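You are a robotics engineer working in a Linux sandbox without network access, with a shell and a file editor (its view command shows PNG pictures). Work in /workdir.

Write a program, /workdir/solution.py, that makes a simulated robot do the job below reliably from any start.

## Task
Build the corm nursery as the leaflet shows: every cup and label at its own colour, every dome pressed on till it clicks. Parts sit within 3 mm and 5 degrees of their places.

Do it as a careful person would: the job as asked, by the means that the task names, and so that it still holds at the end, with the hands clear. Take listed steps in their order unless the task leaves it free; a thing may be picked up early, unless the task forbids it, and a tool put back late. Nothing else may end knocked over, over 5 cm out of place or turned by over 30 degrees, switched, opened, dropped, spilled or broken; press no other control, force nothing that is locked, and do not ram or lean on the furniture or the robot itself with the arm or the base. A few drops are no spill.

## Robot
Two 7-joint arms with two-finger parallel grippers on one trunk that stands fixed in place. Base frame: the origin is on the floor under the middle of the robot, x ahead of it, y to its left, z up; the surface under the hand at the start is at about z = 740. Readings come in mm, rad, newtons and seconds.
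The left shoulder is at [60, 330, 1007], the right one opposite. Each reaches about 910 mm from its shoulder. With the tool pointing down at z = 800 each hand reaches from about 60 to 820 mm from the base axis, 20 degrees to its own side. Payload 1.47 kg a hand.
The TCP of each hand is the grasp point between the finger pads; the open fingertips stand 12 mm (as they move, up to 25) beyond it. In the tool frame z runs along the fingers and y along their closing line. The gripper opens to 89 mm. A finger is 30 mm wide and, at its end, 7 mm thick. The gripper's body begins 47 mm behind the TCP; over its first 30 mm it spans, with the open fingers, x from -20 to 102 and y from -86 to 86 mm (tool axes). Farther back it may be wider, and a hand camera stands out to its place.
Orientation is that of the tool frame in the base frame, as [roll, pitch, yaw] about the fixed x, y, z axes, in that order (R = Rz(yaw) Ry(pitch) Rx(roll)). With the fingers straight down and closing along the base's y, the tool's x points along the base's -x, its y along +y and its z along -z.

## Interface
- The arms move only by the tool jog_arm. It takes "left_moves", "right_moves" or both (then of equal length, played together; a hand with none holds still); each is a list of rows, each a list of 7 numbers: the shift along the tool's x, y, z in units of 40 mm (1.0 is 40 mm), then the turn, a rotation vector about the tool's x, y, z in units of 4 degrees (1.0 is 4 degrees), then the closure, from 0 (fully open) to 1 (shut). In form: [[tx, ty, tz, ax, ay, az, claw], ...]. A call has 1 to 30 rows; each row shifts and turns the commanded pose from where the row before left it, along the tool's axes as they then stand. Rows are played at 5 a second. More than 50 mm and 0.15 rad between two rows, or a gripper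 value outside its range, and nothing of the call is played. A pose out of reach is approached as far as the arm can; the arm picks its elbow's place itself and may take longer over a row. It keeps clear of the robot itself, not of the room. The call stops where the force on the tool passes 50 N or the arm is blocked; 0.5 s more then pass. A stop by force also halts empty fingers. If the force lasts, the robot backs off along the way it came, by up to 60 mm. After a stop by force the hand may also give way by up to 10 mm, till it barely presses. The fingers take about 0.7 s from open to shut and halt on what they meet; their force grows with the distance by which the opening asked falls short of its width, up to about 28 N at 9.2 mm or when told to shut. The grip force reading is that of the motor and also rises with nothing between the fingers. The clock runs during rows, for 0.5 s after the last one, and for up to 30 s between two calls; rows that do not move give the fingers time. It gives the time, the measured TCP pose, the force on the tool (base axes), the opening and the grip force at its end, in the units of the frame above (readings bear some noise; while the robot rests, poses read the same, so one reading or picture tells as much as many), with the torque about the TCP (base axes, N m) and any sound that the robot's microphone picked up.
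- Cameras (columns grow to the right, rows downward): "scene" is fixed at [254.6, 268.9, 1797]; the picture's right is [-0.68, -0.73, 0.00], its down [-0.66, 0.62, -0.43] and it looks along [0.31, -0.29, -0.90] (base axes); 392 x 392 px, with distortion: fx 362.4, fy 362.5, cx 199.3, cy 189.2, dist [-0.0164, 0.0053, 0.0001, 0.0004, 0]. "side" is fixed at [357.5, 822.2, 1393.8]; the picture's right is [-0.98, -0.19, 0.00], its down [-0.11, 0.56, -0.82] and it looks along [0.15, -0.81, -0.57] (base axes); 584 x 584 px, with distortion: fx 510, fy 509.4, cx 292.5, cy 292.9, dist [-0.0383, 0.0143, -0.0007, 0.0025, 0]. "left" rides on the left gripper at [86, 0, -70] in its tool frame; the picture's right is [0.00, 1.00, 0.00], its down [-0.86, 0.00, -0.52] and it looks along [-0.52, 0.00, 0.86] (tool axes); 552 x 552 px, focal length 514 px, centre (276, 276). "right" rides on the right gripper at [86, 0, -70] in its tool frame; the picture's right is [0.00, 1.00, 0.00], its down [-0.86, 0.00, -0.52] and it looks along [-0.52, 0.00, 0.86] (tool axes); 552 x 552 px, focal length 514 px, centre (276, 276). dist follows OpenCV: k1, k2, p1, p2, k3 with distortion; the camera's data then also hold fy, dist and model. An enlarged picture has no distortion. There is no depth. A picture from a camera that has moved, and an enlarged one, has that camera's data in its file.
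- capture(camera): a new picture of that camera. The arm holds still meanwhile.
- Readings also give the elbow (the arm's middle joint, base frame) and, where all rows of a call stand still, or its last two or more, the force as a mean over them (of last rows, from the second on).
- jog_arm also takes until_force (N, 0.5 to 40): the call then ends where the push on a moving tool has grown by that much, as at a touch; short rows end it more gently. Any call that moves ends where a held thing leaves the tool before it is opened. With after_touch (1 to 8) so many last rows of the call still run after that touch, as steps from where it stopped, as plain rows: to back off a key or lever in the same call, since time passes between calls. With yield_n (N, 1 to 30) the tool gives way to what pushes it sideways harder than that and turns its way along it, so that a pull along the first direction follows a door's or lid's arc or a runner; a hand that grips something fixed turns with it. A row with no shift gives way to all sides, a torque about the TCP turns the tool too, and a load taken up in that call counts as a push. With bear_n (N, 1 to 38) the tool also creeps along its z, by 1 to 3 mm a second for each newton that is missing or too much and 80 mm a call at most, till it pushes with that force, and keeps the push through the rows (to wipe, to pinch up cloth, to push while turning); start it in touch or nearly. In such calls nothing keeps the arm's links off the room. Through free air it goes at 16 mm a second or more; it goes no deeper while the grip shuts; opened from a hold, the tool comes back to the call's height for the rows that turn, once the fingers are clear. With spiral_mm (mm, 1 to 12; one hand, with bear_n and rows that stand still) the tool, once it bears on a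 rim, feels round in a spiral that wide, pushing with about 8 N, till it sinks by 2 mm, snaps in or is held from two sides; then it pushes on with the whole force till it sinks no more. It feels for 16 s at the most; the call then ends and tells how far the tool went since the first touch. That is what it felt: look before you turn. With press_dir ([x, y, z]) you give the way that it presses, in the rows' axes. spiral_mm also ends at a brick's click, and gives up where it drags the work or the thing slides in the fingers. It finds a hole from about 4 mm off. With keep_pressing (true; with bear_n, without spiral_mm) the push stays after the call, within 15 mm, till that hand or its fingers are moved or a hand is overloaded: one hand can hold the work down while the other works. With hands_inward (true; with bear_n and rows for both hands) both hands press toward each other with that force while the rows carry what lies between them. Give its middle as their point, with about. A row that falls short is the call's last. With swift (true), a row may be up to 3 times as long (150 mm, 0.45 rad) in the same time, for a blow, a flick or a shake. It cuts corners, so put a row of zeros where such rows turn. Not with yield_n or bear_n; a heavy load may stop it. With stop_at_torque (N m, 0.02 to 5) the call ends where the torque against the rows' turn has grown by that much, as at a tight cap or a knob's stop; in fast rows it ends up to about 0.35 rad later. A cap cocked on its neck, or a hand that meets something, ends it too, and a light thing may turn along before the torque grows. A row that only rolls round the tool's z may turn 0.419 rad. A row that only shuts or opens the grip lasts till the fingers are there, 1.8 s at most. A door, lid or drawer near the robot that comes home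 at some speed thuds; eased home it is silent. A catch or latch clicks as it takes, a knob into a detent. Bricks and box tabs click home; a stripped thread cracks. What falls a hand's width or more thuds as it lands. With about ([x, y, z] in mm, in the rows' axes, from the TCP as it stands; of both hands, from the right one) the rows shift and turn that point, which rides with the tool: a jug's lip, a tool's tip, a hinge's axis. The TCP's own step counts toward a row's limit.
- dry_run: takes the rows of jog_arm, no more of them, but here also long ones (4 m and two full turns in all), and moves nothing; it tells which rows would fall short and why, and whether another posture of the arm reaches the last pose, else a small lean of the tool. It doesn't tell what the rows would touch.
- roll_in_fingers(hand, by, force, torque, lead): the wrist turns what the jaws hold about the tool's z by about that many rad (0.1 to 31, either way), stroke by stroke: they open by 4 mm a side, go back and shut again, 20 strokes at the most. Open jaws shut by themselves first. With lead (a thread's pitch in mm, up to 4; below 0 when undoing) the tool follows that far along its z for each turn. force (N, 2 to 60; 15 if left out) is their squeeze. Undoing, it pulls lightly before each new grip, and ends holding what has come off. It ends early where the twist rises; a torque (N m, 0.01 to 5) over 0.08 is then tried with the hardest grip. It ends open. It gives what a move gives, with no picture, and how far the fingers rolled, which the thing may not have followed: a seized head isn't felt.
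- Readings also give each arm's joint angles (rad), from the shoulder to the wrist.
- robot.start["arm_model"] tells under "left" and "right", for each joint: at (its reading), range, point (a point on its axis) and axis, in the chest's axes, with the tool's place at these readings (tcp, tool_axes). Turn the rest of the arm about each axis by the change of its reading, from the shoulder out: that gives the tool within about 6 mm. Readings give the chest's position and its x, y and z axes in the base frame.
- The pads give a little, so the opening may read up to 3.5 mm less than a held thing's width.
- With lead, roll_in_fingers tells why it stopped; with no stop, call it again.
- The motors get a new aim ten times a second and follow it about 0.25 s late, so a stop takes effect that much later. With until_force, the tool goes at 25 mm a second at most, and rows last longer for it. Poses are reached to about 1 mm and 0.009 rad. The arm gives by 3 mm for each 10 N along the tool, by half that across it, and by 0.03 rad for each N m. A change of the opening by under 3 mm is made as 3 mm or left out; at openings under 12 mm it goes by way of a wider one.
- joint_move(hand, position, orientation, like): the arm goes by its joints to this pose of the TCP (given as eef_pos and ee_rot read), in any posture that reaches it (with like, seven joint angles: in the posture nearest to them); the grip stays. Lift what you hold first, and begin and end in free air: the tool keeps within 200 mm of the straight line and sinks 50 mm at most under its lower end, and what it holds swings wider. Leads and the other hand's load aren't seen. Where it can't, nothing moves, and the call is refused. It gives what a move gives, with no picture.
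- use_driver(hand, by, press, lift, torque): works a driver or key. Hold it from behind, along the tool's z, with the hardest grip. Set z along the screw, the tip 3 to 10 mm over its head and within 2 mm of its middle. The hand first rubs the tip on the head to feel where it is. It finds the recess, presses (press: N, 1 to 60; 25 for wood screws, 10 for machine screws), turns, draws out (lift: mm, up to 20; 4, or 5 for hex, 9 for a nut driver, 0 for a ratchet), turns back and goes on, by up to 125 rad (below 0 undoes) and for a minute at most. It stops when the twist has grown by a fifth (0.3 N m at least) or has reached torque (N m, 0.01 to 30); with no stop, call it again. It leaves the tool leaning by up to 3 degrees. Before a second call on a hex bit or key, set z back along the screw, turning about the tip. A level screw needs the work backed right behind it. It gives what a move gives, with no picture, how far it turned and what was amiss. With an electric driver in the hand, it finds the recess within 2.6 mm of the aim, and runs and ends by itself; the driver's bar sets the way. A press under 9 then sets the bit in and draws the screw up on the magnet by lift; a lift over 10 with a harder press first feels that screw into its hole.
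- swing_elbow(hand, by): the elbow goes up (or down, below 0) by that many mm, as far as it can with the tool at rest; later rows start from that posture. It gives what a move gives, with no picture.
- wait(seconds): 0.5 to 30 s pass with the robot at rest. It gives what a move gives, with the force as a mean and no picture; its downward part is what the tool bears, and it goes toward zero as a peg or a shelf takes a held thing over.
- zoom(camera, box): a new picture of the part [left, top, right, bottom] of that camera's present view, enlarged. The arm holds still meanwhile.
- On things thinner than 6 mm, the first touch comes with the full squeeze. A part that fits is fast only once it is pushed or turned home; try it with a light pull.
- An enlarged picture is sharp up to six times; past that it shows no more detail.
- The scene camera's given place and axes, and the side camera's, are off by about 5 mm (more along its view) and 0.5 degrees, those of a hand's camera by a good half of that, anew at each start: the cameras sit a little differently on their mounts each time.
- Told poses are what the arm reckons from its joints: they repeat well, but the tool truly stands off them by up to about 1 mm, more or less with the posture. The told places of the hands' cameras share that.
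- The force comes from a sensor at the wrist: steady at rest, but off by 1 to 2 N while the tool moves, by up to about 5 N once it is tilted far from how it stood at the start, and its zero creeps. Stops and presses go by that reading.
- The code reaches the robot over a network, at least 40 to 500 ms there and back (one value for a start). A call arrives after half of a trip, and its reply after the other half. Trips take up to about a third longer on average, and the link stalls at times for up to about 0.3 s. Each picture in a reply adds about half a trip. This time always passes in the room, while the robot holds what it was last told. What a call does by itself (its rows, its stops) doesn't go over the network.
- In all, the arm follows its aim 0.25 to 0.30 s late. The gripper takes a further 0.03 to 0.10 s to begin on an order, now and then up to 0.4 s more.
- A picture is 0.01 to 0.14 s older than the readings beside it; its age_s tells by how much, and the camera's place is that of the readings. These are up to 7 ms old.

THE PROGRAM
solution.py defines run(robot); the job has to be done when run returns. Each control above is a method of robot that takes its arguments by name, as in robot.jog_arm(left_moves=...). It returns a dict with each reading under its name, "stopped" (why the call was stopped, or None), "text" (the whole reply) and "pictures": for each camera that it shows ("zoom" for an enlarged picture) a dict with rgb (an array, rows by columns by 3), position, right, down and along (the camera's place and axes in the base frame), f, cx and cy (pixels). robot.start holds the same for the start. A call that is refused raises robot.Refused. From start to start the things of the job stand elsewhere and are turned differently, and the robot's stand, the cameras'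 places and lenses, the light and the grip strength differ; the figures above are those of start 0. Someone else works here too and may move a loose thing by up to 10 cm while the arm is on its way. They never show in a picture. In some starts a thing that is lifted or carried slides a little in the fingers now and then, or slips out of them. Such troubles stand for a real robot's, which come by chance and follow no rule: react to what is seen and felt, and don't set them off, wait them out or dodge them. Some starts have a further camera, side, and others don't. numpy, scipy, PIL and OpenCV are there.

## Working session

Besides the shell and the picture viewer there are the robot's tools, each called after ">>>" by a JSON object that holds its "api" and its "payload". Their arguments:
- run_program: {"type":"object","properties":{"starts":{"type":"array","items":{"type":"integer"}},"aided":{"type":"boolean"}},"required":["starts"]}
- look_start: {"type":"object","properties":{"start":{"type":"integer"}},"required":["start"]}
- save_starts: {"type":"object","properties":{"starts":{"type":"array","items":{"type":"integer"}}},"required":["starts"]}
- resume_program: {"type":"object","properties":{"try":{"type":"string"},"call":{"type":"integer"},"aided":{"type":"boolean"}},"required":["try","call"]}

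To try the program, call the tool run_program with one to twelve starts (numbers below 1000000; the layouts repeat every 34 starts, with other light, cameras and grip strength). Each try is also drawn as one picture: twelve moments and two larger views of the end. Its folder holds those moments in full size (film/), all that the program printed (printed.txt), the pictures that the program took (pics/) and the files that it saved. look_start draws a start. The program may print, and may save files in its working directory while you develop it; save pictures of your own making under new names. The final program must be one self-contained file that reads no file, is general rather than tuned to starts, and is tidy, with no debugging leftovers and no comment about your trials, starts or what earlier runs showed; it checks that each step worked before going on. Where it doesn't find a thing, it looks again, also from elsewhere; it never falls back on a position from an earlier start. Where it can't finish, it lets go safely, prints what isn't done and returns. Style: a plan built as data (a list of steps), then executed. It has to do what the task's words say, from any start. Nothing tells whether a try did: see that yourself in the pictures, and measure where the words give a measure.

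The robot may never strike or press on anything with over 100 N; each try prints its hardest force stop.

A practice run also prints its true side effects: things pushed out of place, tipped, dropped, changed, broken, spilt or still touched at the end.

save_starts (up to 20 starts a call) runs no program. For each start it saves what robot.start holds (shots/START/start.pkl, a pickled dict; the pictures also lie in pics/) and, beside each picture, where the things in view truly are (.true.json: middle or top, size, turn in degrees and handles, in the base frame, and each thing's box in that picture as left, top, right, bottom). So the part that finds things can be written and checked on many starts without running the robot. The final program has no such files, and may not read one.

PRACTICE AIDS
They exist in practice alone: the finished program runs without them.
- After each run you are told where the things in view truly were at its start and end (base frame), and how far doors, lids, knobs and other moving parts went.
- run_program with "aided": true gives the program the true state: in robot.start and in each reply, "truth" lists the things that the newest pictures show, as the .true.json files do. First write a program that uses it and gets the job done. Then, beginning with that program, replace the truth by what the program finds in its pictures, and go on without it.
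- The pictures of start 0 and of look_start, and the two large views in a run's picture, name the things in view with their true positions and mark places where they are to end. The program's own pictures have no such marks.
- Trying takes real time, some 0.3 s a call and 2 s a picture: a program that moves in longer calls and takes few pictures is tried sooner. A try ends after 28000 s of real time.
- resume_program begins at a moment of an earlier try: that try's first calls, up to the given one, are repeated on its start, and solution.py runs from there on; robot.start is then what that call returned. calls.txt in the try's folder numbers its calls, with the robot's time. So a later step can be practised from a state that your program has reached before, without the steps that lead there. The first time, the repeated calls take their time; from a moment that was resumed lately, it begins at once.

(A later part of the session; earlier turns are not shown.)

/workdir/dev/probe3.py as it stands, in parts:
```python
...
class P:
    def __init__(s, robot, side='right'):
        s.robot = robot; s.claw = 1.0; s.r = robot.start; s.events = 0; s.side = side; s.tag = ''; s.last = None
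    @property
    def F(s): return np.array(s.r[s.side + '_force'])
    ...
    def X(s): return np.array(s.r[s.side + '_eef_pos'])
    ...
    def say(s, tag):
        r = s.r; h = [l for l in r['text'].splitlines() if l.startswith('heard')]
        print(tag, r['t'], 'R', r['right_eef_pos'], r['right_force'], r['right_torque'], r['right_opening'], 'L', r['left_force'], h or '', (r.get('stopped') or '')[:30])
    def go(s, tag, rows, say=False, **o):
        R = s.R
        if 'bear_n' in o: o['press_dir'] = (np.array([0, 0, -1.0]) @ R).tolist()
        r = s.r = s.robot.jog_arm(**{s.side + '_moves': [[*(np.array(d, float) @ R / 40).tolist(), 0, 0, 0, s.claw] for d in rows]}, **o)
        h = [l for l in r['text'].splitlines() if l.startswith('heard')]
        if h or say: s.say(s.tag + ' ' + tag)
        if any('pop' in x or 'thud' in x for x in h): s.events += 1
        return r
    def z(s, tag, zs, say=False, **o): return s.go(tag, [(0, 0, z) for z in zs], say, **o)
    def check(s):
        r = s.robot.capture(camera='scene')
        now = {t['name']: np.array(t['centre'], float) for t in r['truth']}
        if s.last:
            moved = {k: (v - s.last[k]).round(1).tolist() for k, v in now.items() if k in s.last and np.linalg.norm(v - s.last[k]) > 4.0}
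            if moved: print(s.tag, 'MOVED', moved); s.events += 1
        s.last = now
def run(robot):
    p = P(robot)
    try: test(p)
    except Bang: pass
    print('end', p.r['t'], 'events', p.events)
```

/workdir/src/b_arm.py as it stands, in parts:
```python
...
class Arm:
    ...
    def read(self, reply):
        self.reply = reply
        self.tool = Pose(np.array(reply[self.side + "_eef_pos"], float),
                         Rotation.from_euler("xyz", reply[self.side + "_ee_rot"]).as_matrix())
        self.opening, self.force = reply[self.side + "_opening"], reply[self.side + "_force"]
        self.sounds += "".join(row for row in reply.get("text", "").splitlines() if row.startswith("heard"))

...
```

>>> {"api": "resume_program", "payload": {"try": "032_start75", "call": 376, "aided": true}}

```text
start 75: the program ran to its end; ended at 1339 s after 376 calls; force stops 9, the hardest at 50 N; side effects: none; picture: runs/035_start75/film.png
truly, at the start (base frame, mm): nursery base middle [602.0, 3.0, 750.0], turned -89.0 degrees; deck leg middle [813.0, -294.0, 760.0], turned 173.0 degrees; deck leg middle [601.0, -308.0, 760.0], turned -33.0 degrees; deck leg middle [344.0, -168.0, 760.0], turned 158.0 degrees; deck leg middle [745.0, -214.0, 760.0], turned 98.0 degrees; cup deck middle [772.0, 0.0, 754.0], turned -90.0 degrees; white corm cup middle [456.0, 108.0, 776.0], turned 78.0 degrees; white corm cup middle [501.0, 198.0, 776.0], turned 65.0 degrees; white corm cup middle [756.0, 204.0, 776.0], turned -29.0 degrees; white name label middle [596.0, 417.0, 787.0], turned -83.0 degrees; purple corm cup middle [529.0, 338.0, 776.0], turned -59.0 degrees; purple corm cup middle [667.0, 199.0, 776.0], turned -127.0 degrees;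 purple corm cup middle [704.0, 324.0, 776.0], turned -84.0 degrees; purple name label middle [656.0, 424.0, 787.0], turned -83.0 degrees; clear dome middle [445.0, -157.0, 767.0], turned -19.0 degrees; clear dome middle [578.0, -218.0, 767.0], turned -54.0 degrees
truly, at the end (base frame, mm): nursery base middle [599.0, 3.0, 750.0], turned -90.0 degrees; deck leg middle [653.0, -119.0, 766.0], turned 170.0 degrees; deck leg middle [654.0, 123.0, 766.0], turned 13.0 degrees; deck leg middle [546.0, 124.0, 766.0], turned -169.0 degrees; deck leg middle [545.0, -118.0, 766.0], turned 78.0 degrees; cup deck middle [599.0, 2.0, 791.0], turned -90.0 degrees; white corm cup middle [563.0, -18.0, 789.0], turned 122.0 degrees; white corm cup middle [550.0, -84.0, 802.0], turned 49.0 degrees; white corm cup middle [563.0, 52.0, 789.0], turned -141.0 degrees; purple corm cup middle [635.0, -89.0, 789.0], turned 56.0 degrees; purple corm cup middle [849.0, 77.0, 765.0], turned 3.0 degrees; purple corm cup middle [640.0, 40.0, 802.0], turned -47.0 degrees; purple name label middle [656.0, 424.0, 787.0], turned -83.0 degrees; clear dome middle [851.0, 45.0, 765.0], turned -177.0 degrees; clear dome middle [531.0, -79.0, 828.0], turned -121.0 degrees; clear dome middle [635.0, -89.0, 822.0], turned 28.0 degrees
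A0 open 721.9 R [639.9, -86.2, 864.8] [-0.1, 0.0, -0.1] [0.03, -0.04, 0.02] 33.5 L [0.9, 0.8, 4.2]  
A0 up 723.5 R [637.5, -87.3, 861.7] [-0.1, -0.2, 0.0] [0.07, -0.03, 0.02] 33.5 L [0.7, 2.0, 4.9] ['heard: pop, thud, thud'] 
A0 centre 724.5 R [639.2, -86.0, 866.2] [-0.1, -0.3, -0.3] [0.06, -0.04, 0.03] 33.5 L [0.5, 0.5, 4.0]  
A0 close 725.9 R [639.2, -86.0, 866.0] [-0.1, -0.2, -0.1] [0.09, -0.01, 0.01] 16.1 L [0.4, 0.6, 3.8]  
A0 b10 727.5 R [640.4, -86.6, 865.2] [-3.0, -2.4, 9.8] [0.05, 0.14, 0.02] 15.5 L [0.8, -0.5, 3.1]  
A0 b21 729.7 R [641.2, -86.6, 864.9] [-6.6, -4.6, 20.0] [0.02, 0.17, -0.03] 15.5 L [0.9, 0.2, 4.7]  
A1 open 731.7 R [641.7, -86.6, 864.6] [-0.1, -0.3, -0.1] [0.07, -0.04, 0.02] 33.5 L [0.5, 0.1, 3.7] ['heard: pop'] 
A1 b21 739.8 R [642.7, -86.6, 865.0] [-7.3, -4.9, 20.5] [-0.09, 0.21, 0.02] 15.5 L [1.7, 0.7, 4.7] ['heard: snap'] 
A3 MOVED {'purple corm cup': [5.0, -11.0, 13.0]}
A10 b21 830.5 R [668.3, -82.9, 860.5] [-0.5, -1.8, 21.0] [-0.02, 0.15, 0.05] 0.0 L [0.8, -0.3, -0.2]  
A11 MOVED {'clear dome': [-6.0, -1.0, 0.0]}
A15 MOVED {'deck leg': [-7.0, 2.0, 0.0], 'purple corm cup': [-4.0, -1.0, 0.0], 'clear dome': [-6.0, 0.0, -1.0]}
A19 MOVED {'clear dome': [5.0, 0.0, 0.0]}
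A20 b21 930.0 R [700.9, -79.9, 782.9] [-0.4, -0.3, 0.5] [0.06, -0.01, 0.04] 0.0 L [0.7, -0.5, -0.4]  stopped in row 3 (right hand):
A27 MOVED {'clear dome': [-4.0, -2.0, 0.0]}
A30 b21 1029.1 R [717.5, -66.3, 766.7] [-8.8, -1.4, 20.8] [-0.19, 0.59, -0.15] 0.0 L [0.6, -0.3, -0.3]  
A40 b21 1135.9 R [724.3, -70.4, 766.7] [-9.1, -4.8, 20.4] [0.0, 0.38, 0.09] 0.0 L [0.5, -0.4, -0.1]  
A50 b21 1243.0 R [729.1, -74.0, 766.6] [-11.4, -5.6, 20.9] [0.02, 0.48, 0.07] 0.0 L [0.3, -0.4, -0.3]  
A59
end 1339.1 events 7
```

```bash
cd /workdir && cat dev/probe3.py > solution.py; cat >> solution.py <<'EOF'
def test(p):
    p.check()
    for n in range(50):
        p.tag = f'B{n}'
        v = n < 2
        p.z('unload', [1.6]*8 + [0, 0], v)
        for k in range(3):
            if p.F[2] > 2.0: p.z('more', [0.3 * p.F[2]]*2 + [0, 0], v)
        x0 = p.X.copy()
        p.claw = 1 - 34/89; p.z('open', [0]*3, v)
        p.z('up', [10, 0, -10, 0, 0], v)
        d = x0 - p.X
        if np.linalg.norm(d) > 0.7: p.go('centre', [d, (0, 0, 0)], v)
        p.claw = 1.0; p.z('close', [0]*3, v)
        p.z('b10', [0]*5, v, bear_n=10)
        p.z('b21', [0]*8, v or n % 10 == 0, bear_n=21)
        if n % 3 == 2: p.check()
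        if p.events: break
    p.check()
    print(p.tag)
EOF
```

```text
(no output)
```

>>> {"api": "resume_program", "payload": {"try": "032_start75", "call": 376, "aided": true}}

```text
start 75: the program ran to its end; ended at 972 s after 157 calls; force stops 2, the hardest at 50 N; side effects: cn dome2 is still touched; cn deck is still touched; picture: runs/036_start75/film.png
truly, at the start (base frame, mm): nursery base middle [602.0, 3.0, 750.0], turned -89.0 degrees; deck leg middle [813.0, -294.0, 760.0], turned 173.0 degrees; deck leg middle [601.0, -308.0, 760.0], turned -33.0 degrees; deck leg middle [344.0, -168.0, 760.0], turned 158.0 degrees; deck leg middle [745.0, -214.0, 760.0], turned 98.0 degrees; cup deck middle [772.0, 0.0, 754.0], turned -90.0 degrees; white corm cup middle [456.0, 108.0, 776.0], turned 78.0 degrees; white corm cup middle [501.0, 198.0, 776.0], turned 65.0 degrees; white corm cup middle [756.0, 204.0, 776.0], turned -29.0 degrees; white name label middle [596.0, 417.0, 787.0], turned -83.0 degrees; purple corm cup middle [529.0, 338.0, 776.0], turned -59.0 degrees; purple corm cup middle [667.0, 199.0, 776.0], turned -127.0 degrees; purple corm cup middle [704.0, 324.0, 776.0], turned -84.0 degrees; purple name label middle [656.0, 424.0, 787.0], turned -83.0 degrees; clear dome middle [445.0, -157.0, 767.0], turned -19.0 degrees; clear dome middle [578.0, -218.0, 767.0], turned -54.0 degrees
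truly, at the end (base frame, mm): nursery base middle [604.0, 2.0, 750.0], turned -88.0 degrees; deck leg middle [663.0, -117.0, 766.0], turned 171.0 degrees; deck leg middle [655.0, 125.0, 766.0], turned 14.0 degrees; deck leg middle [547.0, 122.0, 766.0], turned -167.0 degrees; deck leg middle [555.0, -120.0, 766.0], turned 81.0 degrees; cup deck middle [606.0, 3.0, 791.0], turned -88.0 degrees; white corm cup middle [571.0, -18.0, 789.0], turned 170.0 degrees; white corm cup middle [886.0, -309.0, 765.0], turned 156.0 degrees; white corm cup middle [568.0, 51.0, 789.0], turned -80.0 degrees; purple corm cup middle [646.0, -84.0, 789.0], turned -77.0 degrees; purple corm cup middle [642.0, -14.0, 789.0], turned 171.0 degrees; purple corm cup middle [634.0, 66.0, 802.0], turned 41.0 degrees; purple name label middle [656.0, 424.0, 787.0], turned -83.0 degrees; clear dome middle [642.0, -14.0, 822.0], turned -41.0 degrees; clear dome middle [873.0, -338.0, 765.0], turned -24.0 degrees; clear dome middle [646.0, -84.0, 822.0], turned -108.0 degrees
B0 unload 722.7 R [638.4, -86.3, 865.2] [-0.4, 0.2, 4.7] [0.18, -0.11, 0.01] 16.1 L [0.7, 0.1, 3.6]  
B0 more 724.1 R [637.6, -86.6, 865.5] [0.5, 0.4, 2.5] [0.17, -0.16, 0.03] 16.1 L [0.7, 0.0, 3.7]  
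B0 more 725.5 R [637.1, -87.1, 865.5] [-0.3, 1.2, 0.7] [0.23, 0.01, 0.03] 16.1 L [0.6, 0.2, 3.8]  
B0 open 726.9 R [637.0, -87.1, 865.5] [0.0, -0.3, -0.1] [0.07, -0.01, 0.04] 33.5 L [0.6, 0.2, 3.8]  
B0 up 728.5 R [636.9, -87.4, 865.6] [-0.1, -0.3, 0.3] [0.07, -0.03, 0.02] 33.5 L [0.8, 0.2, 3.6]  
B0 close 729.9 R [636.8, -87.5, 865.4] [-0.1, 0.0, 0.0] [0.11, -0.06, 0.03] 16.1 L [0.6, -0.1, 4.0]  
B0 b10 731.5 R [638.3, -86.7, 865.1] [-4.2, -1.6, 10.4] [0.04, 0.04, -0.01] 16.1 L [1.2, -0.2, 3.2]  
B0 b21 733.7 R [638.9, -86.4, 865.4] [-9.0, -4.0, 22.3] [-0.06, 0.12, 0.02] 16.1 L [1.2, 0.1, 4.5]  
B1 unload 736.3 R [638.4, -86.4, 865.3] [-0.3, 0.5, 4.6] [0.19, -0.1, 0.04] 16.1 L [0.6, 0.0, 3.7]  
B1 more 737.7 R [637.8, -86.9, 865.1] [0.4, 0.6, 2.6] [0.18, -0.09, 0.03] 16.1 L [0.4, 0.1, 3.8]  
B1 more 739.1 R [637.7, -86.9, 865.3] [0.5, 0.5, 0.5] [0.11, -0.09, 0.01] 16.1 L [0.4, 0.1, 3.9]  
B1 open 740.5 R [637.4, -87.3, 865.2] [0.0, -0.2, -0.1] [0.06, -0.02, 0.01] 33.5 L [0.5, 0.1, 3.7]  
B1 up 742.1 R [637.4, -87.5, 865.7] [-0.1, -0.2, 0.0] [0.07, -0.03, 0.02] 33.5 L [0.5, 0.2, 3.9]  
B1 centre 743.1 R [638.1, -87.2, 864.9] [0.0, -0.4, -0.1] [0.09, -0.02, 0.02] 33.5 L [0.5, 0.1, 3.7]  
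B1 close 744.7 R [638.1, -87.2, 865.0] [-0.1, -0.4, 0.0] [0.1, -0.04, 0.02] 16.1 L [0.5, 0.0, 3.8]  
B1 b10 746.3 R [638.9, -86.5, 865.0] [-2.7, -2.4, 10.0] [-0.02, 0.05, 0.01] 16.1 L [0.9, -0.2, 3.4]  
B1 b21 748.5 R [639.7, -85.9, 864.9] [-7.5, -4.8, 20.4] [-0.03, 0.1, 0.03] 16.1 L [1.1, 0.2, 4.7]  
B10 b21 873.6 R [641.7, -86.5, 864.8] [-6.8, -3.4, 20.5] [-0.09, 0.12, 0.02] 16.1 L [0.8, 0.3, 4.6]  
B17 MOVED {'purple corm cup': [-5.0, 12.0, 13.0]}
B17
end 971.9 events 1
```

```bash
cd /workdir && python3 - <<'EOF'
s=open('dev/probe3.py').read()
a=s.index("    def check(s):"); b=s.index("def run(robot):")
s=s[:a]+'''    def check(s, tag=''):
        r = s.robot.capture(camera='scene')
        h = [l for l in r['text'].splitlines() if l.startswith('heard')]
        now = [(t['name'], np.array(t['centre'], float), t['yaw']) for t in r['truth'] if 'corm' in t['name'] or 'dome' in t['name']]
        if s.last:
            moved = []
            for name, c, yaw in now:
                old = min((o for o in s.last if o[0] == name), key=lambda o: np.linalg.norm(o[1] - c), default=None)
                if old is None: continue
                dy = (yaw - old[2] + 180) % 360 - 180
                if np.linalg.norm(c - old[1]) > 3 or abs(dy) > 2.5:
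                    moved.append((name[:6], c.round().astype(int).tolist(), round(float(np.linalg.norm(c - old[1]))), round(dy)))
                    s.big += np.linalg.norm(c - old[1]) > 8
            if moved or h: print(s.tag, tag, s.r['t'], 'MOVED', moved, h); s.events += 1
        s.last = now
'''+s[b:]
s=s.replace("s.last = None","s.last = None; s.big = 0; s.each = False")
s=s.replace("        if h or say: s.say(s.tag + ' ' + tag)\n","        if h or say or r.get('stopped') and 'until_force' not in o: s.say(s.tag + ' ' + tag)\n        if s.each: s.check(tag)\n")
open('dev/probe3.py','w').write(s)
EOF
cat dev/probe3.py > solution.py; cat >> solution.py <<'EOF'
def test(p):
    p.check(); p.each = True
    for n in range(14):
        p.tag = f'B{n}'
        p.z('unload', [1.6]*8 + [0, 0])
        p.z('more', [0.4 * p.F[2]]*2 + [0, 0])
        x0 = p.X.copy()
        p.claw = 1 - 34/89; p.z('open', [0]*3)
        p.z('up', [10, 0, -10, 0, 0])
        p.claw = 1.0; p.z('close', [0]*3)
        p.z('b10', [0]*5, bear_n=10)
        p.z('b21', [0]*8, n % 5 == 0, bear_n=21)
        if p.big >= 5: break
    print(p.tag)
EOF
```

```text
(no output)
```

>>> {"api": "resume_program", "payload": {"try": "032_start75", "call": 376, "aided": true}}

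```text
start 75: the program ran to its end; ended at 733 s after 15 calls; force stops 0; side effects: cn deck is still touched; cn dome2 is still touched; picture: runs/037_start75/film.png
truly, at the start (base frame, mm): nursery base middle [602.0, 3.0, 750.0], turned -89.0 degrees; deck leg middle [813.0, -294.0, 760.0], turned 173.0 degrees; deck leg middle [601.0, -308.0, 760.0], turned -33.0 degrees; deck leg middle [344.0, -168.0, 760.0], turned 158.0 degrees; deck leg middle [745.0, -214.0, 760.0], turned 98.0 degrees; cup deck middle [772.0, 0.0, 754.0], turned -90.0 degrees; white corm cup middle [456.0, 108.0, 776.0], turned 78.0 degrees; white corm cup middle [501.0, 198.0, 776.0], turned 65.0 degrees; white corm cup middle [756.0, 204.0, 776.0], turned -29.0 degrees; white name label middle [596.0, 417.0, 787.0], turned -83.0 degrees; purple corm cup middle [529.0, 338.0, 776.0], turned -59.0 degrees; purple corm cup middle [667.0, 199.0, 776.0], turned -127.0 degrees; purple corm cup middle [704.0, 324.0, 776.0], turned -84.0 degrees; purple name label middle [656.0, 424.0, 787.0], turned -83.0 degrees; clear dome middle [445.0, -157.0, 767.0], turned -19.0 degrees; clear dome middle [578.0, -218.0, 767.0], turned -54.0 degrees
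truly, at the end (base frame, mm): nursery base middle [602.0, 2.0, 750.0], turned -89.0 degrees; deck leg middle [659.0, -117.0, 766.0], turned 172.0 degrees; deck leg middle [654.0, 124.0, 766.0], turned 17.0 degrees; deck leg middle [546.0, 122.0, 766.0], turned -164.0 degrees; deck leg middle [551.0, -120.0, 766.0], turned 88.0 degrees; cup deck middle [604.0, 2.0, 791.0], turned -89.0 degrees; white corm cup middle [556.0, -16.0, 802.0], turned -121.0 degrees; white corm cup middle [570.0, -88.0, 789.0], turned -167.0 degrees; white corm cup middle [567.0, 52.0, 789.0], turned -77.0 degrees; purple corm cup middle [643.0, -87.0, 789.0], turned -55.0 degrees; purple corm cup middle [640.0, -15.0, 792.0], turned -168.0 degrees; purple corm cup middle [637.0, 54.0, 792.0], turned -10.0 degrees; purple name label middle [656.0, 424.0, 787.0], turned -83.0 degrees; clear dome middle [640.0, -11.0, 824.0], turned -19.0 degrees; clear dome middle [570.0, -88.0, 821.0], turned 24.0 degrees; clear dome middle [643.0, -87.0, 821.0], turned -88.0 degrees
B0 open 725.9 MOVED [('white ', [567, -19, 793], 4, 15), ('white ', [568, -89, 790], 1, 54), ('purple', [641, -87, 789], 1, 14), ('purple', [637, -18, 793], 4, 6), ('purple', [633, 57, 797], 11, 20), ('clear ', [636, -23, 825], 7, 7), ('clear ', [568, -89, 823], 2, 54), ('clear ', [641, -87, 822], 1, 14)] []
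B0 up 727.7 MOVED [('white ', [554, -17, 802], 16, 109), ('purple', [639, -89, 791], 3, 2), ('purple', [639, -18, 789], 4, -4), ('purple', [638, 52, 793], 8, 4), ('clear ', [639, -18, 821], 7, -5), ('clear ', [564, -86, 824], 5, -2), ('clear ', [638, -91, 823], 5, 2)] []
B0 close 729.2 MOVED [('white ', [565, 51, 789], 3, -23), ('clear ', [568, -88, 821], 5, 1), ('clear ', [640, -88, 821], 4, -1)] []
B0 b10 731.0 MOVED [('white ', [569, -86, 793], 5, 23), ('white ', [563, 50, 794], 5, 0), ('clear ', [569, -81, 825], 8, 23)] []
B0 b21 733.3 R [640.1, -86.5, 864.6] [-5.2, -2.7, 20.4] [-0.02, 0.14, 0.03] 15.5 L [0.9, 0.5, 3.3]  
B0 b21 733.3 MOVED [('white ', [570, -88, 789], 5, 0), ('white ', [567, 52, 789], 7, 23), ('purple', [640, 51, 792], 4, 0), ('clear ', [640, -23, 824], 6, 0), ('clear ', [570, -88, 821], 8, 0)] []
B0
end 733.3 events 5
```

```bash
cd /workdir && cat >> dev/probe3.py <<'EOF'
def cups(p, tag):
    r = p.robot.capture(camera='scene')
    c = sorted([t for t in r['truth'] if 'corm' in t['name'] or 'cup deck' in t['name']], key=lambda t: (t['name'], round(t['centre'][1] / 35)))
    print(tag, r['t'], ' | '.join(f"{t['centre'][2]-789:.1f} {t['tilt']:.0f} {t['yaw']:.0f}" for t in c), 'L', r['left_force'], 'R', r['right_force'], [l for l in r['text'].splitlines() if l.startswith('heard')] or '')
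    return c
EOF
cat dev/probe3.py > solution.py; cat >> solution.py <<'EOF'
def test(p):
    print(cups(p, 'start')[0])
    p.z('unload', [1.6]*8 + [0, 0]); cups(p, 'unload')
    p.z('more', [0.4 * p.F[2]]*2 + [0, 0]); cups(p, 'more')
    p.claw = 1 - 34/89; p.z('open', [0]*3)
    for n in range(6): cups(p, 'open')
    for n in range(8):
        p.robot.wait(seconds=1.0); cups(p, 'wait')
    p.z('up', [20, 20, 0, 0])
    for n in range(4):
        p.robot.wait(seconds=1.0); cups(p, 'wait')
EOF
```

```text
(no output)
```

>>> {"api": "resume_program", "payload": {"try": "032_start75", "call": 376, "aided": true}}

```text
start 75: the program crashed; ended at 720 s after 1 calls; force stops 0; side effects: cn deck is still touched; cn dome2 is still touched; picture: runs/038_start75/film.png
truly, at the start (base frame, mm): nursery base middle [602.0, 3.0, 750.0], turned -89.0 degrees; deck leg middle [813.0, -294.0, 760.0], turned 173.0 degrees; deck leg middle [601.0, -308.0, 760.0], turned -33.0 degrees; deck leg middle [344.0, -168.0, 760.0], turned 158.0 degrees; deck leg middle [745.0, -214.0, 760.0], turned 98.0 degrees; cup deck middle [772.0, 0.0, 754.0], turned -90.0 degrees; white corm cup middle [456.0, 108.0, 776.0], turned 78.0 degrees; white corm cup middle [501.0, 198.0, 776.0], turned 65.0 degrees; white corm cup middle [756.0, 204.0, 776.0], turned -29.0 degrees; white name label middle [596.0, 417.0, 787.0], turned -83.0 degrees; purple corm cup middle [529.0, 338.0, 776.0], turned -59.0 degrees; purple corm cup middle [667.0, 199.0, 776.0], turned -127.0 degrees; purple corm cup middle [704.0, 324.0, 776.0], turned -84.0 degrees; purple name label middle [656.0, 424.0, 787.0], turned -83.0 degrees; clear dome middle [445.0, -157.0, 767.0],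 turned -19.0 degrees; clear dome middle [578.0, -218.0, 767.0], turned -54.0 degrees
truly, at the end (base frame, mm): nursery base middle [602.0, 2.0, 750.0], turned -89.0 degrees; deck leg middle [659.0, -117.0, 766.0], turned 175.0 degrees; deck leg middle [654.0, 125.0, 766.0], turned 17.0 degrees; deck leg middle [546.0, 122.0, 766.0], turned -162.0 degrees; deck leg middle [551.0, -120.0, 766.0], turned 89.0 degrees; cup deck middle [603.0, 2.0, 791.0], turned -89.0 degrees; white corm cup middle [568.0, -19.0, 789.0], turned 116.0 degrees; white corm cup middle [570.0, -89.0, 789.0], turned 117.0 degrees; white corm cup middle [567.0, 51.0, 789.0], turned -74.0 degrees; purple corm cup middle [642.0, -87.0, 789.0], turned -69.0 degrees; purple corm cup middle [639.0, -18.0, 789.0], turned -169.0 degrees; purple corm cup middle [639.0, 53.0, 789.0], turned -32.0 degrees; purple name label middle [656.0, 424.0, 787.0], turned -83.0 degrees; clear dome middle [639.0, -18.0, 821.0], turned -21.0 degrees; clear dome middle [570.0, -89.0, 821.0], turned -52.0 degrees; clear dome middle [643.0, -87.0, 822.0], turned -102.0 degrees
Traceback (most recent call last):
  File "solution.py", line 43, in run
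    try: test(p)
         ~~~~^^^
  File "solution.py", line 52, in test
    print(cups(p, 'start')[0])
          ~~~~^^^^^^^^^^^^
  File "solution.py", line 49, in cups
    print(tag, r['t'], ' | '.join(f"{t['centre'][2]-789:.1f} {t['tilt']:.0f} {t['yaw']:.0f}" for t in c), 'L', r['left_force'], 'R', r['right_force'], [l for l in r['text'].splitlines() if l.startswith('heard')] or '')
               ~^^^^^
KeyError: 't'
```

```bash
cd /workdir && python3 - <<'EOF'
for f in ('dev/probe3.py','solution.py'):
    s=open(f).read()
    s=s.replace("print(tag, r['t'], ' | '","print(tag, p.r['t'], ' | '").replace("'L', r['left_force'], 'R', r['right_force'], [l","'L', p.r['left_force'], 'R', p.r['right_force'], [l")
    s=s.replace("p.robot.wait(seconds=1.0)","p.r = p.robot.wait(seconds=1.0)")
    open(f,'w').write(s)
EOF
```

```text
(no output)
```

>>> {"api": "resume_program", "payload": {"try": "032_start75", "call": 376, "aided": true}}

```text
start 75: the program ran to its end; ended at 749 s after 37 calls; force stops 0; side effects: cn deck is still touched; picture: runs/039_start75/film.png
truly, at the start (base frame, mm): nursery base middle [602.0, 3.0, 750.0], turned -89.0 degrees; deck leg middle [813.0, -294.0, 760.0], turned 173.0 degrees; deck leg middle [601.0, -308.0, 760.0], turned -33.0 degrees; deck leg middle [344.0, -168.0, 760.0], turned 158.0 degrees; deck leg middle [745.0, -214.0, 760.0], turned 98.0 degrees; cup deck middle [772.0, 0.0, 754.0], turned -90.0 degrees; white corm cup middle [456.0, 108.0, 776.0], turned 78.0 degrees; white corm cup middle [501.0, 198.0, 776.0], turned 65.0 degrees; white corm cup middle [756.0, 204.0, 776.0], turned -29.0 degrees; white name label middle [596.0, 417.0, 787.0], turned -83.0 degrees; purple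 corm cup middle [529.0, 338.0, 776.0], turned -59.0 degrees; purple corm cup middle [667.0, 199.0, 776.0], turned -127.0 degrees; purple corm cup middle [704.0, 324.0, 776.0], turned -84.0 degrees; purple name label middle [656.0, 424.0, 787.0], turned -83.0 degrees; clear dome middle [445.0, -157.0, 767.0], turned -19.0 degrees; clear dome middle [578.0, -218.0, 767.0], turned -54.0 degrees
truly, at the end (base frame, mm): nursery base middle [603.0, 2.0, 750.0], turned -88.0 degrees; deck leg middle [660.0, -118.0, 766.0], turned 172.0 degrees; deck leg middle [654.0, 124.0, 766.0], turned 16.0 degrees; deck leg middle [546.0, 121.0, 766.0], turned -166.0 degrees; deck leg middle [552.0, -121.0, 766.0], turned 85.0 degrees; cup deck middle [603.0, 1.0, 791.0], turned -89.0 degrees; white corm cup middle [555.0, -17.0, 802.0], turned -122.0 degrees; white corm cup middle [564.0, -92.0, 789.0], turned 128.0 degrees; white corm cup middle [561.0, 62.0, 802.0], turned 168.0 degrees; purple corm cup middle [642.0, -88.0, 789.0], turned -32.0 degrees; purple corm cup middle [645.0, -11.0, 801.0], turned -121.0 degrees; purple corm cup middle [636.0, 52.0, 789.0], turned -9.0 degrees; purple name label middle [656.0, 424.0, 787.0], turned -83.0 degrees; clear dome middle [656.0, 0.0, 830.0], turned 24.0 degrees; clear dome middle [565.0, -99.0, 825.0], turned -34.0 degrees; clear dome middle [642.0, -88.0, 821.0], turned -65.0 degrees
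725.9 2.0 0 -88 | 0.0 0 -55 | 4.0 8 -163 | 8.0 18 -13 | 1.0 1 171 | 4.0 4 131 | 0.0 0 -76 L [0.6, -0.5, 4.4] R [-0.2, -0.4, 0.0] 
open 725.9 2.0 0 -89 | 2.0 4 -55 | 2.0 5 -168 | 3.0 6 -6 | 1.0 3 169 | 16.0 20 173 | 0.0 0 -76 L [0.6, -0.5, 4.4] R [-0.2, -0.4, 0.0] 
open 725.9 2.0 0 -89 | 2.0 5 -56 | 2.0 4 -168 | 2.0 4 -14 | 3.0 7 179 | 13.0 37 -127 | 0.0 0 -76 L [0.6, -0.5, 4.4] R [-0.2, -0.4, 0.0] 
open 725.9 2.0 0 -89 | 3.0 7 -53 | 1.0 1 -166 | 5.0 12 -10 | 5.0 11 178 | 14.0 39 -121 | 1.0 2 -80 L [0.6, -0.5, 4.4] R [-0.2, -0.4, 0.0] 
open 725.9 2.0 0 -89 | 0.0 0 -54 | 2.0 6 -155 | 1.0 0 -12 | 1.0 1 170 | 14.0 39 -119 | 3.0 7 -76 L [0.6, -0.5, 4.4] R [-0.2, -0.4, 0.0] 
open 725.9 2.0 0 -89 | 0.0 0 -54 | 2.0 6 -157 | 2.0 3 -11 | 2.0 5 173 | 13.0 36 -119 | 1.0 2 -78 L [0.6, -0.5, 4.4] R [-0.2, -0.4, 0.0] 
wait 728.3 2.0 0 -89 | 0.0 0 -55 | 3.0 8 -145 | 5.0 6 -12 | 2.0 5 162 | 13.0 38 -128 | 4.0 9 -88 L [0.6, -0.3, 3.9] R [0.0, -0.4, 0.0] 
wait 730.0 2.0 0 -89 | 2.0 6 -55 | 2.0 6 -123 | 6.0 15 -9 | 2.0 6 172 | 13.0 37 -128 | 0.0 0 -80 L [1.2, 0.2, 4.6] R [-0.1, -0.2, 0.0] 
wait 731.8 2.0 0 -89 | 2.0 4 -55 | 0.0 0 -121 | 0.0 0 -11 | 5.0 12 170 | 13.0 37 -128 | 0.0 0 -82 L [0.1, 0.5, 4.1] R [-0.1, -0.4, -0.2] 
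wait 733.5 2.0 0 -89 | 1.0 3 -32 | 1.0 1 -121 | 2.0 4 -10 | 0.0 1 128 | 13.0 36 -123 | 21.0 20 -111 L [0.9, -0.3, 3.5] R [-0.1, -0.4, -0.1] 
wait 735.2 2.0 0 -89 | 0.0 0 -32 | 12.0 27 -121 | 0.0 0 -9 | 0.0 1 128 | 13.0 36 -122 | 13.0 37 168 L [0.7, 0.2, 4.1] R [-0.1, -0.4, 0.0] 
wait 736.9 2.0 0 -89 | 0.0 0 -32 | 12.0 27 -121 | 0.0 0 -9 | 0.0 1 128 | 13.0 36 -122 | 13.0 37 168 L [0.7, 0.2, 4.1] R [-0.1, -0.4, -0.1] 
wait 738.6 2.0 0 -89 | 0.0 0 -32 | 12.0 27 -121 | 0.0 0 -9 | 0.0 1 128 | 13.0 36 -122 | 13.0 37 168 L [0.7, 0.3, 4.3] R [0.0, -0.4, -0.1] 
wait 740.4 2.0 0 -89 | 0.0 0 -32 | 12.0 27 -121 | 0.0 0 -9 | 0.0 1 128 | 13.0 36 -122 | 13.0 37 168 L [0.7, 0.3, 4.1] R [-0.1, -0.5, -0.1] 
wait 743.5 2.0 0 -89 | 0.0 0 -32 | 12.0 27 -121 | 0.0 0 -9 | 0.0 1 128 | 13.0 36 -122 | 13.0 37 168 L [0.6, 0.4, 4.1] R [0.0, -0.3, -0.2] 
wait 745.2 2.0 0 -89 | 0.0 0 -32 | 12.0 27 -121 | 0.0 0 -9 | 0.0 1 128 | 13.0 36 -122 | 13.0 37 168 L [0.7, 0.3, 4.2] R [-0.1, -0.4, -0.3] 
wait 746.9 2.0 0 -89 | 0.0 0 -32 | 12.0 27 -121 | 0.0 0 -9 | 0.0 1 128 | 13.0 36 -122 | 13.0 37 168 L [0.7, 0.3, 4.2] R [0.0, -0.5, -0.2] 
wait 748.6 2.0 0 -89 | 0.0 0 -32 | 12.0 27 -121 | 0.0 0 -9 | 0.0 1 128 | 13.0 36 -122 | 13.0 37 168 L [0.6, 0.4, 4.2] R [0.0, -0.4, -0.3] 
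end 748.6 events 0
```

```bash
cd /workdir && head -8 runs/039_start75/printed.txt | cut -c1-400
```

```text
start 719.9 2.0 0 -89 | 0.0 1 -69 | 0.0 0 -169 | 0.0 0 -32 | 0.0 0 117 | 0.0 0 116 | 0.0 0 -74 L [1.1, 0.3, 4.7] R [-7.4, -3.8, 20.5] 
{'name': 'cup deck', 'centre': [603.0, 2.0, 791.0], 'size': [264.0, 132.0, 28.0], 'yaw': -89.0, 'tilt': 0, 'foot_top_z': [777.0, 805.0], 'handles': [[603.0, 17.0, 795.0]]}
unload 722.7 2.0 0 -89 | 0.0 1 -69 | 0.0 0 -169 | 0.0 0 -32 | 0.0 0 117 | 0.0 0 116 | 0.0 0 -74 L [0.7, 0.1, 3.6] R [-0.4, 0.2, 4.7] 
more 724.2 2.0 0 -89 | 0.0 1 -69 | 0.0 0 -169 | 0.0 0 -33 | 0.0 0 117 | 0.0 0 116 | 0.0 0 -74 L [0.7, 0.1, 3.7] R [0.8, 1.1, 0.2] 
open 725.9 2.0 0 -88 | 0.0 0 -55 | 4.0 8 -163 | 8.0 18 -13 | 1.0 1 171 | 4.0 4 131 | 0.0 0 -76 L [0.6, -0.5, 4.4] R [-0.2, -0.4, 0.0] 
open 725.9 2.0 0 -89 | 2.0 4 -55 | 2.0 5 -168 | 3.0 6 -6 | 1.0 3 169 | 16.0 20 173 | 0.0 0 -76 L [0.6, -0.5, 4.4] R [-0.2, -0.4, 0.0] 
open 725.9 2.0 0 -89 | 2.0 5 -56 | 2.0 4 -168 | 2.0 4 -14 | 3.0 7 179 | 13.0 37 -127 | 0.0 0 -76 L [0.6, -0.5, 4.4] R [-0.2, -0.4, 0.0] 
open 725.9 2.0 0 -89 | 3.0 7 -53 | 1.0 1 -166 | 5.0 12 -10 | 5.0 11 178 | 14.0 39 -121 | 1.0 2 -80 L [0.6, -0.5, 4.4] R [-0.2, -0.4, 0.0] 
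```

```bash
cd /workdir && cat >> dev/probe3.py <<'EOF'
def dancing(p, tag, say=False):
    r = p.robot.capture(camera='scene')
    c = sorted([t for t in r['truth'] if 'corm' in t['name']], key=lambda t: (t['name'], round(t['centre'][1] / 35)))
    now = np.array([(t['centre'][2], t['tilt'], t['yaw']) for t in c], float)
    old, p.prev = getattr(p, 'prev', now), now
    d = np.abs(now - old) if now.shape == old.shape else np.full((1, 3), 99)
    d[:, 2] = np.minimum(d[:, 2], 360 - d[:, 2])
    hit = (d > (1.5, 2.5, 2.5)).any(1).sum()
    if hit or say: print(p.tag, tag, p.r['t'], 'DANCE' if hit else '', ' | '.join(f'{a-789:.0f} {b:.0f} {c:.0f}' for a, b, c in now), 'L', p.r['left_force'], 'R', p.r['right_force'])
    return hit
def other(p, rows, claw=1.0, **o):
    side, c = p.side, p.claw
    p.side, p.claw = 'left' if side == 'right' else 'right', claw
    p.go('other', rows, **o)
    p.side, p.claw = side, c
EOF
cat dev/probe3.py > solution.py; cat >> solution.py <<'EOF'
def test(p):
    dancing(p, 'start')
    p.z('unload', [1.6]*8 + [0, 0]); p.z('more', [0.4 * p.F[2]]*2 + [0, 0])
    other(p, [(0, 0, 2)]*5 + [(0, 0, 0)]*2); dancing(p, 'helper off', True)
    for n in range(14):
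        p.tag = f'C{n}'
        p.claw = 1 - 34/89; p.z('open', [0]*3)
        if dancing(p, 'open'): break
        p.claw = 1.0; p.z('close', [0]*3)
        if dancing(p, 'close'): break
    for n in range(5):
        p.r = p.robot.wait(seconds=0.5); dancing(p, 'wait', True)
EOF
```

```text
(no output)
```

>>> {"api": "resume_program", "payload": {"try": "032_start75", "call": 376, "aided": true}}

```text
start 75: the program ran to its end; ended at 734 s after 17 calls; force stops 0; side effects: none; picture: runs/040_start75/film.png
truly, at the start (base frame, mm): nursery base middle [602.0, 3.0, 750.0], turned -89.0 degrees; deck leg middle [813.0, -294.0, 760.0], turned 173.0 degrees; deck leg middle [601.0, -308.0, 760.0], turned -33.0 degrees; deck leg middle [344.0, -168.0, 760.0], turned 158.0 degrees; deck leg middle [745.0, -214.0, 760.0], turned 98.0 degrees; cup deck middle [772.0, 0.0, 754.0], turned -90.0 degrees; white corm cup middle [456.0, 108.0, 776.0], turned 78.0 degrees; white corm cup middle [501.0, 198.0, 776.0], turned 65.0 degrees; white corm cup middle [756.0, 204.0, 776.0], turned -29.0 degrees; white name label middle [596.0, 417.0, 787.0], turned -83.0 degrees; purple corm cup middle [529.0, 338.0, 776.0], turned -59.0 degrees; purple corm cup middle [667.0, 199.0, 776.0], turned -127.0 degrees; purple corm cup middle [704.0, 324.0, 776.0], turned -84.0 degrees; purple name label middle [656.0, 424.0, 787.0], turned -83.0 degrees; clear dome middle [445.0, -157.0, 767.0], turned -19.0 degrees; clear dome middle [578.0, -218.0, 767.0], turned -54.0 degrees
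truly, at the end (base frame, mm): nursery base middle [602.0, 2.0, 750.0], turned -89.0 degrees; deck leg middle [659.0, -117.0, 766.0], turned 170.0 degrees; deck leg middle [654.0, 125.0, 766.0], turned 14.0 degrees; deck leg middle [546.0, 122.0, 766.0], turned -168.0 degrees; deck leg middle [551.0, -120.0, 766.0], turned 85.0 degrees; cup deck middle [603.0, 2.0, 791.0], turned -89.0 degrees; white corm cup middle [462.0, 34.0, 765.0], turned 111.0 degrees; white corm cup middle [567.0, -88.0, 792.0], turned 153.0 degrees; white corm cup middle [567.0, 50.0, 792.0], turned -100.0 degrees; purple corm cup middle [641.0, -86.0, 790.0], turned -30.0 degrees; purple corm cup middle [639.0, -18.0, 791.0], turned -100.0 degrees; purple corm cup middle [637.0, 54.0, 791.0], turned -32.0 degrees; purple name label middle [656.0, 424.0, 787.0], turned -83.0 degrees; clear dome middle [640.0, -19.0, 823.0], turned 49.0 degrees; clear dome middle [564.0, -85.0, 824.0], turned -15.0 degrees; clear dome middle [640.0, -84.0, 823.0], turned -63.0 degrees
 helper off 726.1  0 1 -69 | 0 0 -169 | 0 0 -33 | 0 0 117 | 0 0 116 | 0 0 -74 L [0.6, -0.1, -0.2] R [0.0, 0.4, 0.7]
C0 open 727.6 DANCE 0 0 -55 | 0 0 -167 | 0 0 -23 | 7 17 120 | 6 15 120 | 4 9 -77 L [0.6, -0.1, -0.2] R [-0.2, -0.3, -0.2]
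C0 wait 728.8 DANCE 2 4 -55 | 0 0 -101 | 0 0 -33 | 2 4 151 | 5 12 104 | 1 0 -78 L [0.6, -0.2, 0.0] R [-0.1, -0.2, -0.1]
C0 wait 730.0 DANCE 0 0 -58 | 0 0 -100 | 0 0 -32 | 2 5 147 | -24 90 111 | 2 1 -101 L [0.5, -0.1, -0.1] R [-0.1, -0.2, -0.1]
C0 wait 731.2 DANCE 0 0 -55 | 5 8 -100 | 3 1 -32 | 0 0 165 | -24 90 111 | 2 6 -98 L [0.6, -0.1, -0.1] R [-0.2, -0.2, -0.1]
C0 wait 732.5 DANCE 0 0 -54 | 1 2 -99 | 0 0 -32 | 0 0 145 | -24 90 111 | 2 3 -103 L [0.5, -0.1, -0.1] R [-0.2, -0.2, -0.1]
C0 wait 733.7 DANCE 1 1 -32 | 1 2 -100 | 1 1 -36 | 4 9 156 | -24 90 111 | 1 1 -100 L [0.6, -0.1, -0.1] R [-0.1, -0.3, -0.1]
end 733.7 events 0
```

```bash
cd /workdir && cat dev/probe3.py > solution.py; cat >> solution.py <<'EOF'
def test(p):
    u = np.array([0.91, 0.41, 0])
    def unload(back=0):
        p.go('unload', [(*(u[:2]*back/8), 0.78 * p.F[2] / 8)]*8 + [(0, 0, 0)]*2, True)
    unload()
    for k in (3, 5):
        p.go(f'b21 shift {k}', [-u * k / 8]*8 + [(0, 0, 0)]*2, True, bear_n=21)
        unload(k)
    try:
        p.z('b21 yield', [0]*12, True, bear_n=21, yield_n=1.5); print(p.r['text'][-300:])
        unload()
    except Exception as e: print('refused', e)
    for f in (4, 8, 12, 16, 20):
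        p.z(f'b{f}', [0]*5, True, bear_n=f)
    dancing(p, 'end', True)
EOF
```

```text
(no output)
```

>>> {"api": "resume_program", "payload": {"try": "032_start75", "call": 376, "aided": true}}

```text
start 75: the program ran to its end; ended at 747 s after 13 calls; force stops 0; side effects: cn deck is still touched; cn dome2 is still touched; picture: runs/041_start75/film.png
truly, at the start (base frame, mm): nursery base middle [602.0, 3.0, 750.0], turned -89.0 degrees; deck leg middle [813.0, -294.0, 760.0], turned 173.0 degrees; deck leg middle [601.0, -308.0, 760.0], turned -33.0 degrees; deck leg middle [344.0, -168.0, 760.0], turned 158.0 degrees; deck leg middle [745.0, -214.0, 760.0], turned 98.0 degrees; cup deck middle [772.0, 0.0, 754.0], turned -90.0 degrees; white corm cup middle [456.0, 108.0, 776.0], turned 78.0 degrees; white corm cup middle [501.0, 198.0, 776.0], turned 65.0 degrees; white corm cup middle [756.0, 204.0, 776.0], turned -29.0 degrees; white name label middle [596.0, 417.0, 787.0], turned -83.0 degrees; purple corm cup middle [529.0, 338.0, 776.0], turned -59.0 degrees; purple corm cup middle [667.0, 199.0, 776.0], turned -127.0 degrees; purple corm cup middle [704.0, 324.0, 776.0], turned -84.0 degrees; purple name label middle [656.0, 424.0, 787.0], turned -83.0 degrees; clear dome middle [445.0, -157.0, 767.0], turned -19.0 degrees; clear dome middle [578.0, -218.0, 767.0], turned -54.0 degrees
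truly, at the end (base frame, mm): nursery base middle [602.0, 2.0, 750.0], turned -89.0 degrees; deck leg middle [659.0, -118.0, 766.0], turned 175.0 degrees; deck leg middle [654.0, 124.0, 766.0], turned 17.0 degrees; deck leg middle [546.0, 122.0, 766.0], turned -162.0 degrees; deck leg middle [551.0, -120.0, 766.0], turned 89.0 degrees; cup deck middle [603.0, 2.0, 791.0], turned -89.0 degrees; white corm cup middle [567.0, -19.0, 789.0], turned 116.0 degrees; white corm cup middle [569.0, -89.0, 789.0], turned 117.0 degrees; white corm cup middle [566.0, 51.0, 789.0], turned -74.0 degrees; purple corm cup middle [640.0, -88.0, 789.0], turned -69.0 degrees; purple corm cup middle [638.0, -18.0, 789.0], turned -169.0 degrees; purple corm cup middle [638.0, 53.0, 789.0], turned -33.0 degrees; purple name label middle [656.0, 424.0, 787.0], turned -83.0 degrees; clear dome middle [639.0, -18.0, 821.0], turned -21.0 degrees; clear dome middle [569.0, -89.0, 821.0], turned -52.0 degrees; clear dome middle [640.0, -88.0, 821.0], turned -102.0 degrees
 unload 722.5 R [637.5, -86.9, 865.2] [0.4, 0.3, 2.3] [0.17, -0.14, 0.04] 16.1 L [0.6, 0.2, 3.7]  
 b21 shift 3 725.1 R [637.7, -87.0, 864.8] [-4.5, -2.1, 20.5] [0.02, -0.03, 0.05] 16.1 L [0.9, 0.2, 4.7]  
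 unload 727.7 R [637.4, -87.1, 865.1] [-0.1, -0.2, 1.1] [0.14, -0.06, 0.02] 16.1 L [0.5, 0.1, 3.7]  
 b21 shift 5 730.3 R [637.5, -87.1, 864.7] [-1.1, -1.3, 19.5] [0.05, -0.05, 0.04] 16.1 L [0.7, 0.3, 4.8]  
 unload 732.9 R [638.3, -86.4, 865.1] [-1.5, -0.8, 4.7] [0.08, -0.04, 0.03] 16.1 L [0.9, 0.2, 3.5]  
 b21 yield 736.0 R [637.5, -86.6, 864.6] [-1.1, -1.5, 20.7] [0.05, -0.04, 0.02] 16.1 L [0.9, 0.3, 4.7]  
t_finger_force: 27.7
right_joint angles: [0.377, 0.489, 0.065, 1.754, -0.267, 0.695, 0.771]
right_elbow: [230.0, -259.1, 1241.0]
right joints allow a turn about the tool's z of: [2.967, -4.189]
chest position: [-0.5, 0.2, 1007.0]
chest axes: [[1.0, 0.0, 0.0006], [0.0, 1.0, 0.0], [-0.0006, 0.0, 1.0]]
 unload 738.5 R [634.9, -87.7, 864.8] [2.6, 1.2, 2.9] [0.24, -0.17, 0.01] 16.1 L [0.8, 0.3, 3.9]  
 b4 740.2 R [635.0, -87.7, 864.7] [1.7, 1.1, 4.1] [0.23, -0.08, 0.02] 16.1 L [0.8, 0.4, 3.9]  
 b8 741.8 R [635.2, -87.6, 864.7] [-0.9, -0.2, 8.8] [0.19, 0.0, 0.05] 16.1 L [1.1, 0.5, 3.6]  
 b12 743.4 R [635.3, -87.5, 864.6] [-2.4, -0.9, 11.5] [0.13, 0.02, 0.06] 16.1 L [1.2, 0.4, 3.6]  
 b16 745.0 R [635.4, -87.5, 864.6] [-3.7, -1.2, 16.5] [0.06, 0.04, 0.06] 16.1 L [1.4, 0.3, 3.4]  
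 b20 746.6 R [635.7, -87.3, 864.8] [-4.7, -2.8, 20.1] [0.0, 0.05, 0.05] 16.1 L [1.8, -0.3, 3.1]  
 end 746.6  0 0 -69 | 0 0 -169 | 0 0 -33 | 0 0 117 | 0 0 116 | 0 0 -74 L [1.8, -0.3, 3.1] R [-4.7, -2.8, 20.1]
end 746.6 events 0
```

```bash
cd /workdir; cut -c1-200 $(ls -d runs/* | tail -1)/printed.txt | head -8
```

```text
 unload 722.5 R [637.5, -86.9, 865.2] [0.4, 0.3, 2.3] [0.17, -0.14, 0.04] 16.1 L [0.6, 0.2, 3.7]  
 b21 shift 3 725.1 R [637.7, -87.0, 864.8] [-4.5, -2.1, 20.5] [0.02, -0.03, 0.05] 16.1 L [0.9, 0.2, 4.7]  
 unload 727.7 R [637.4, -87.1, 865.1] [-0.1, -0.2, 1.1] [0.14, -0.06, 0.02] 16.1 L [0.5, 0.1, 3.7]  
 b21 shift 5 730.3 R [637.5, -87.1, 864.7] [-1.1, -1.3, 19.5] [0.05, -0.05, 0.04] 16.1 L [0.7, 0.3, 4.8]  
 unload 732.9 R [638.3, -86.4, 865.1] [-1.5, -0.8, 4.7] [0.08, -0.04, 0.03] 16.1 L [0.9, 0.2, 3.5]  
 b21 yield 736.0 R [637.5, -86.6, 864.6] [-1.1, -1.5, 20.7] [0.05, -0.04, 0.02] 16.1 L [0.9, 0.3, 4.7]  
t_finger_force: 27.7
right_joint angles: [0.377, 0.489, 0.065, 1.754, -0.267, 0.695, 0.771]
```

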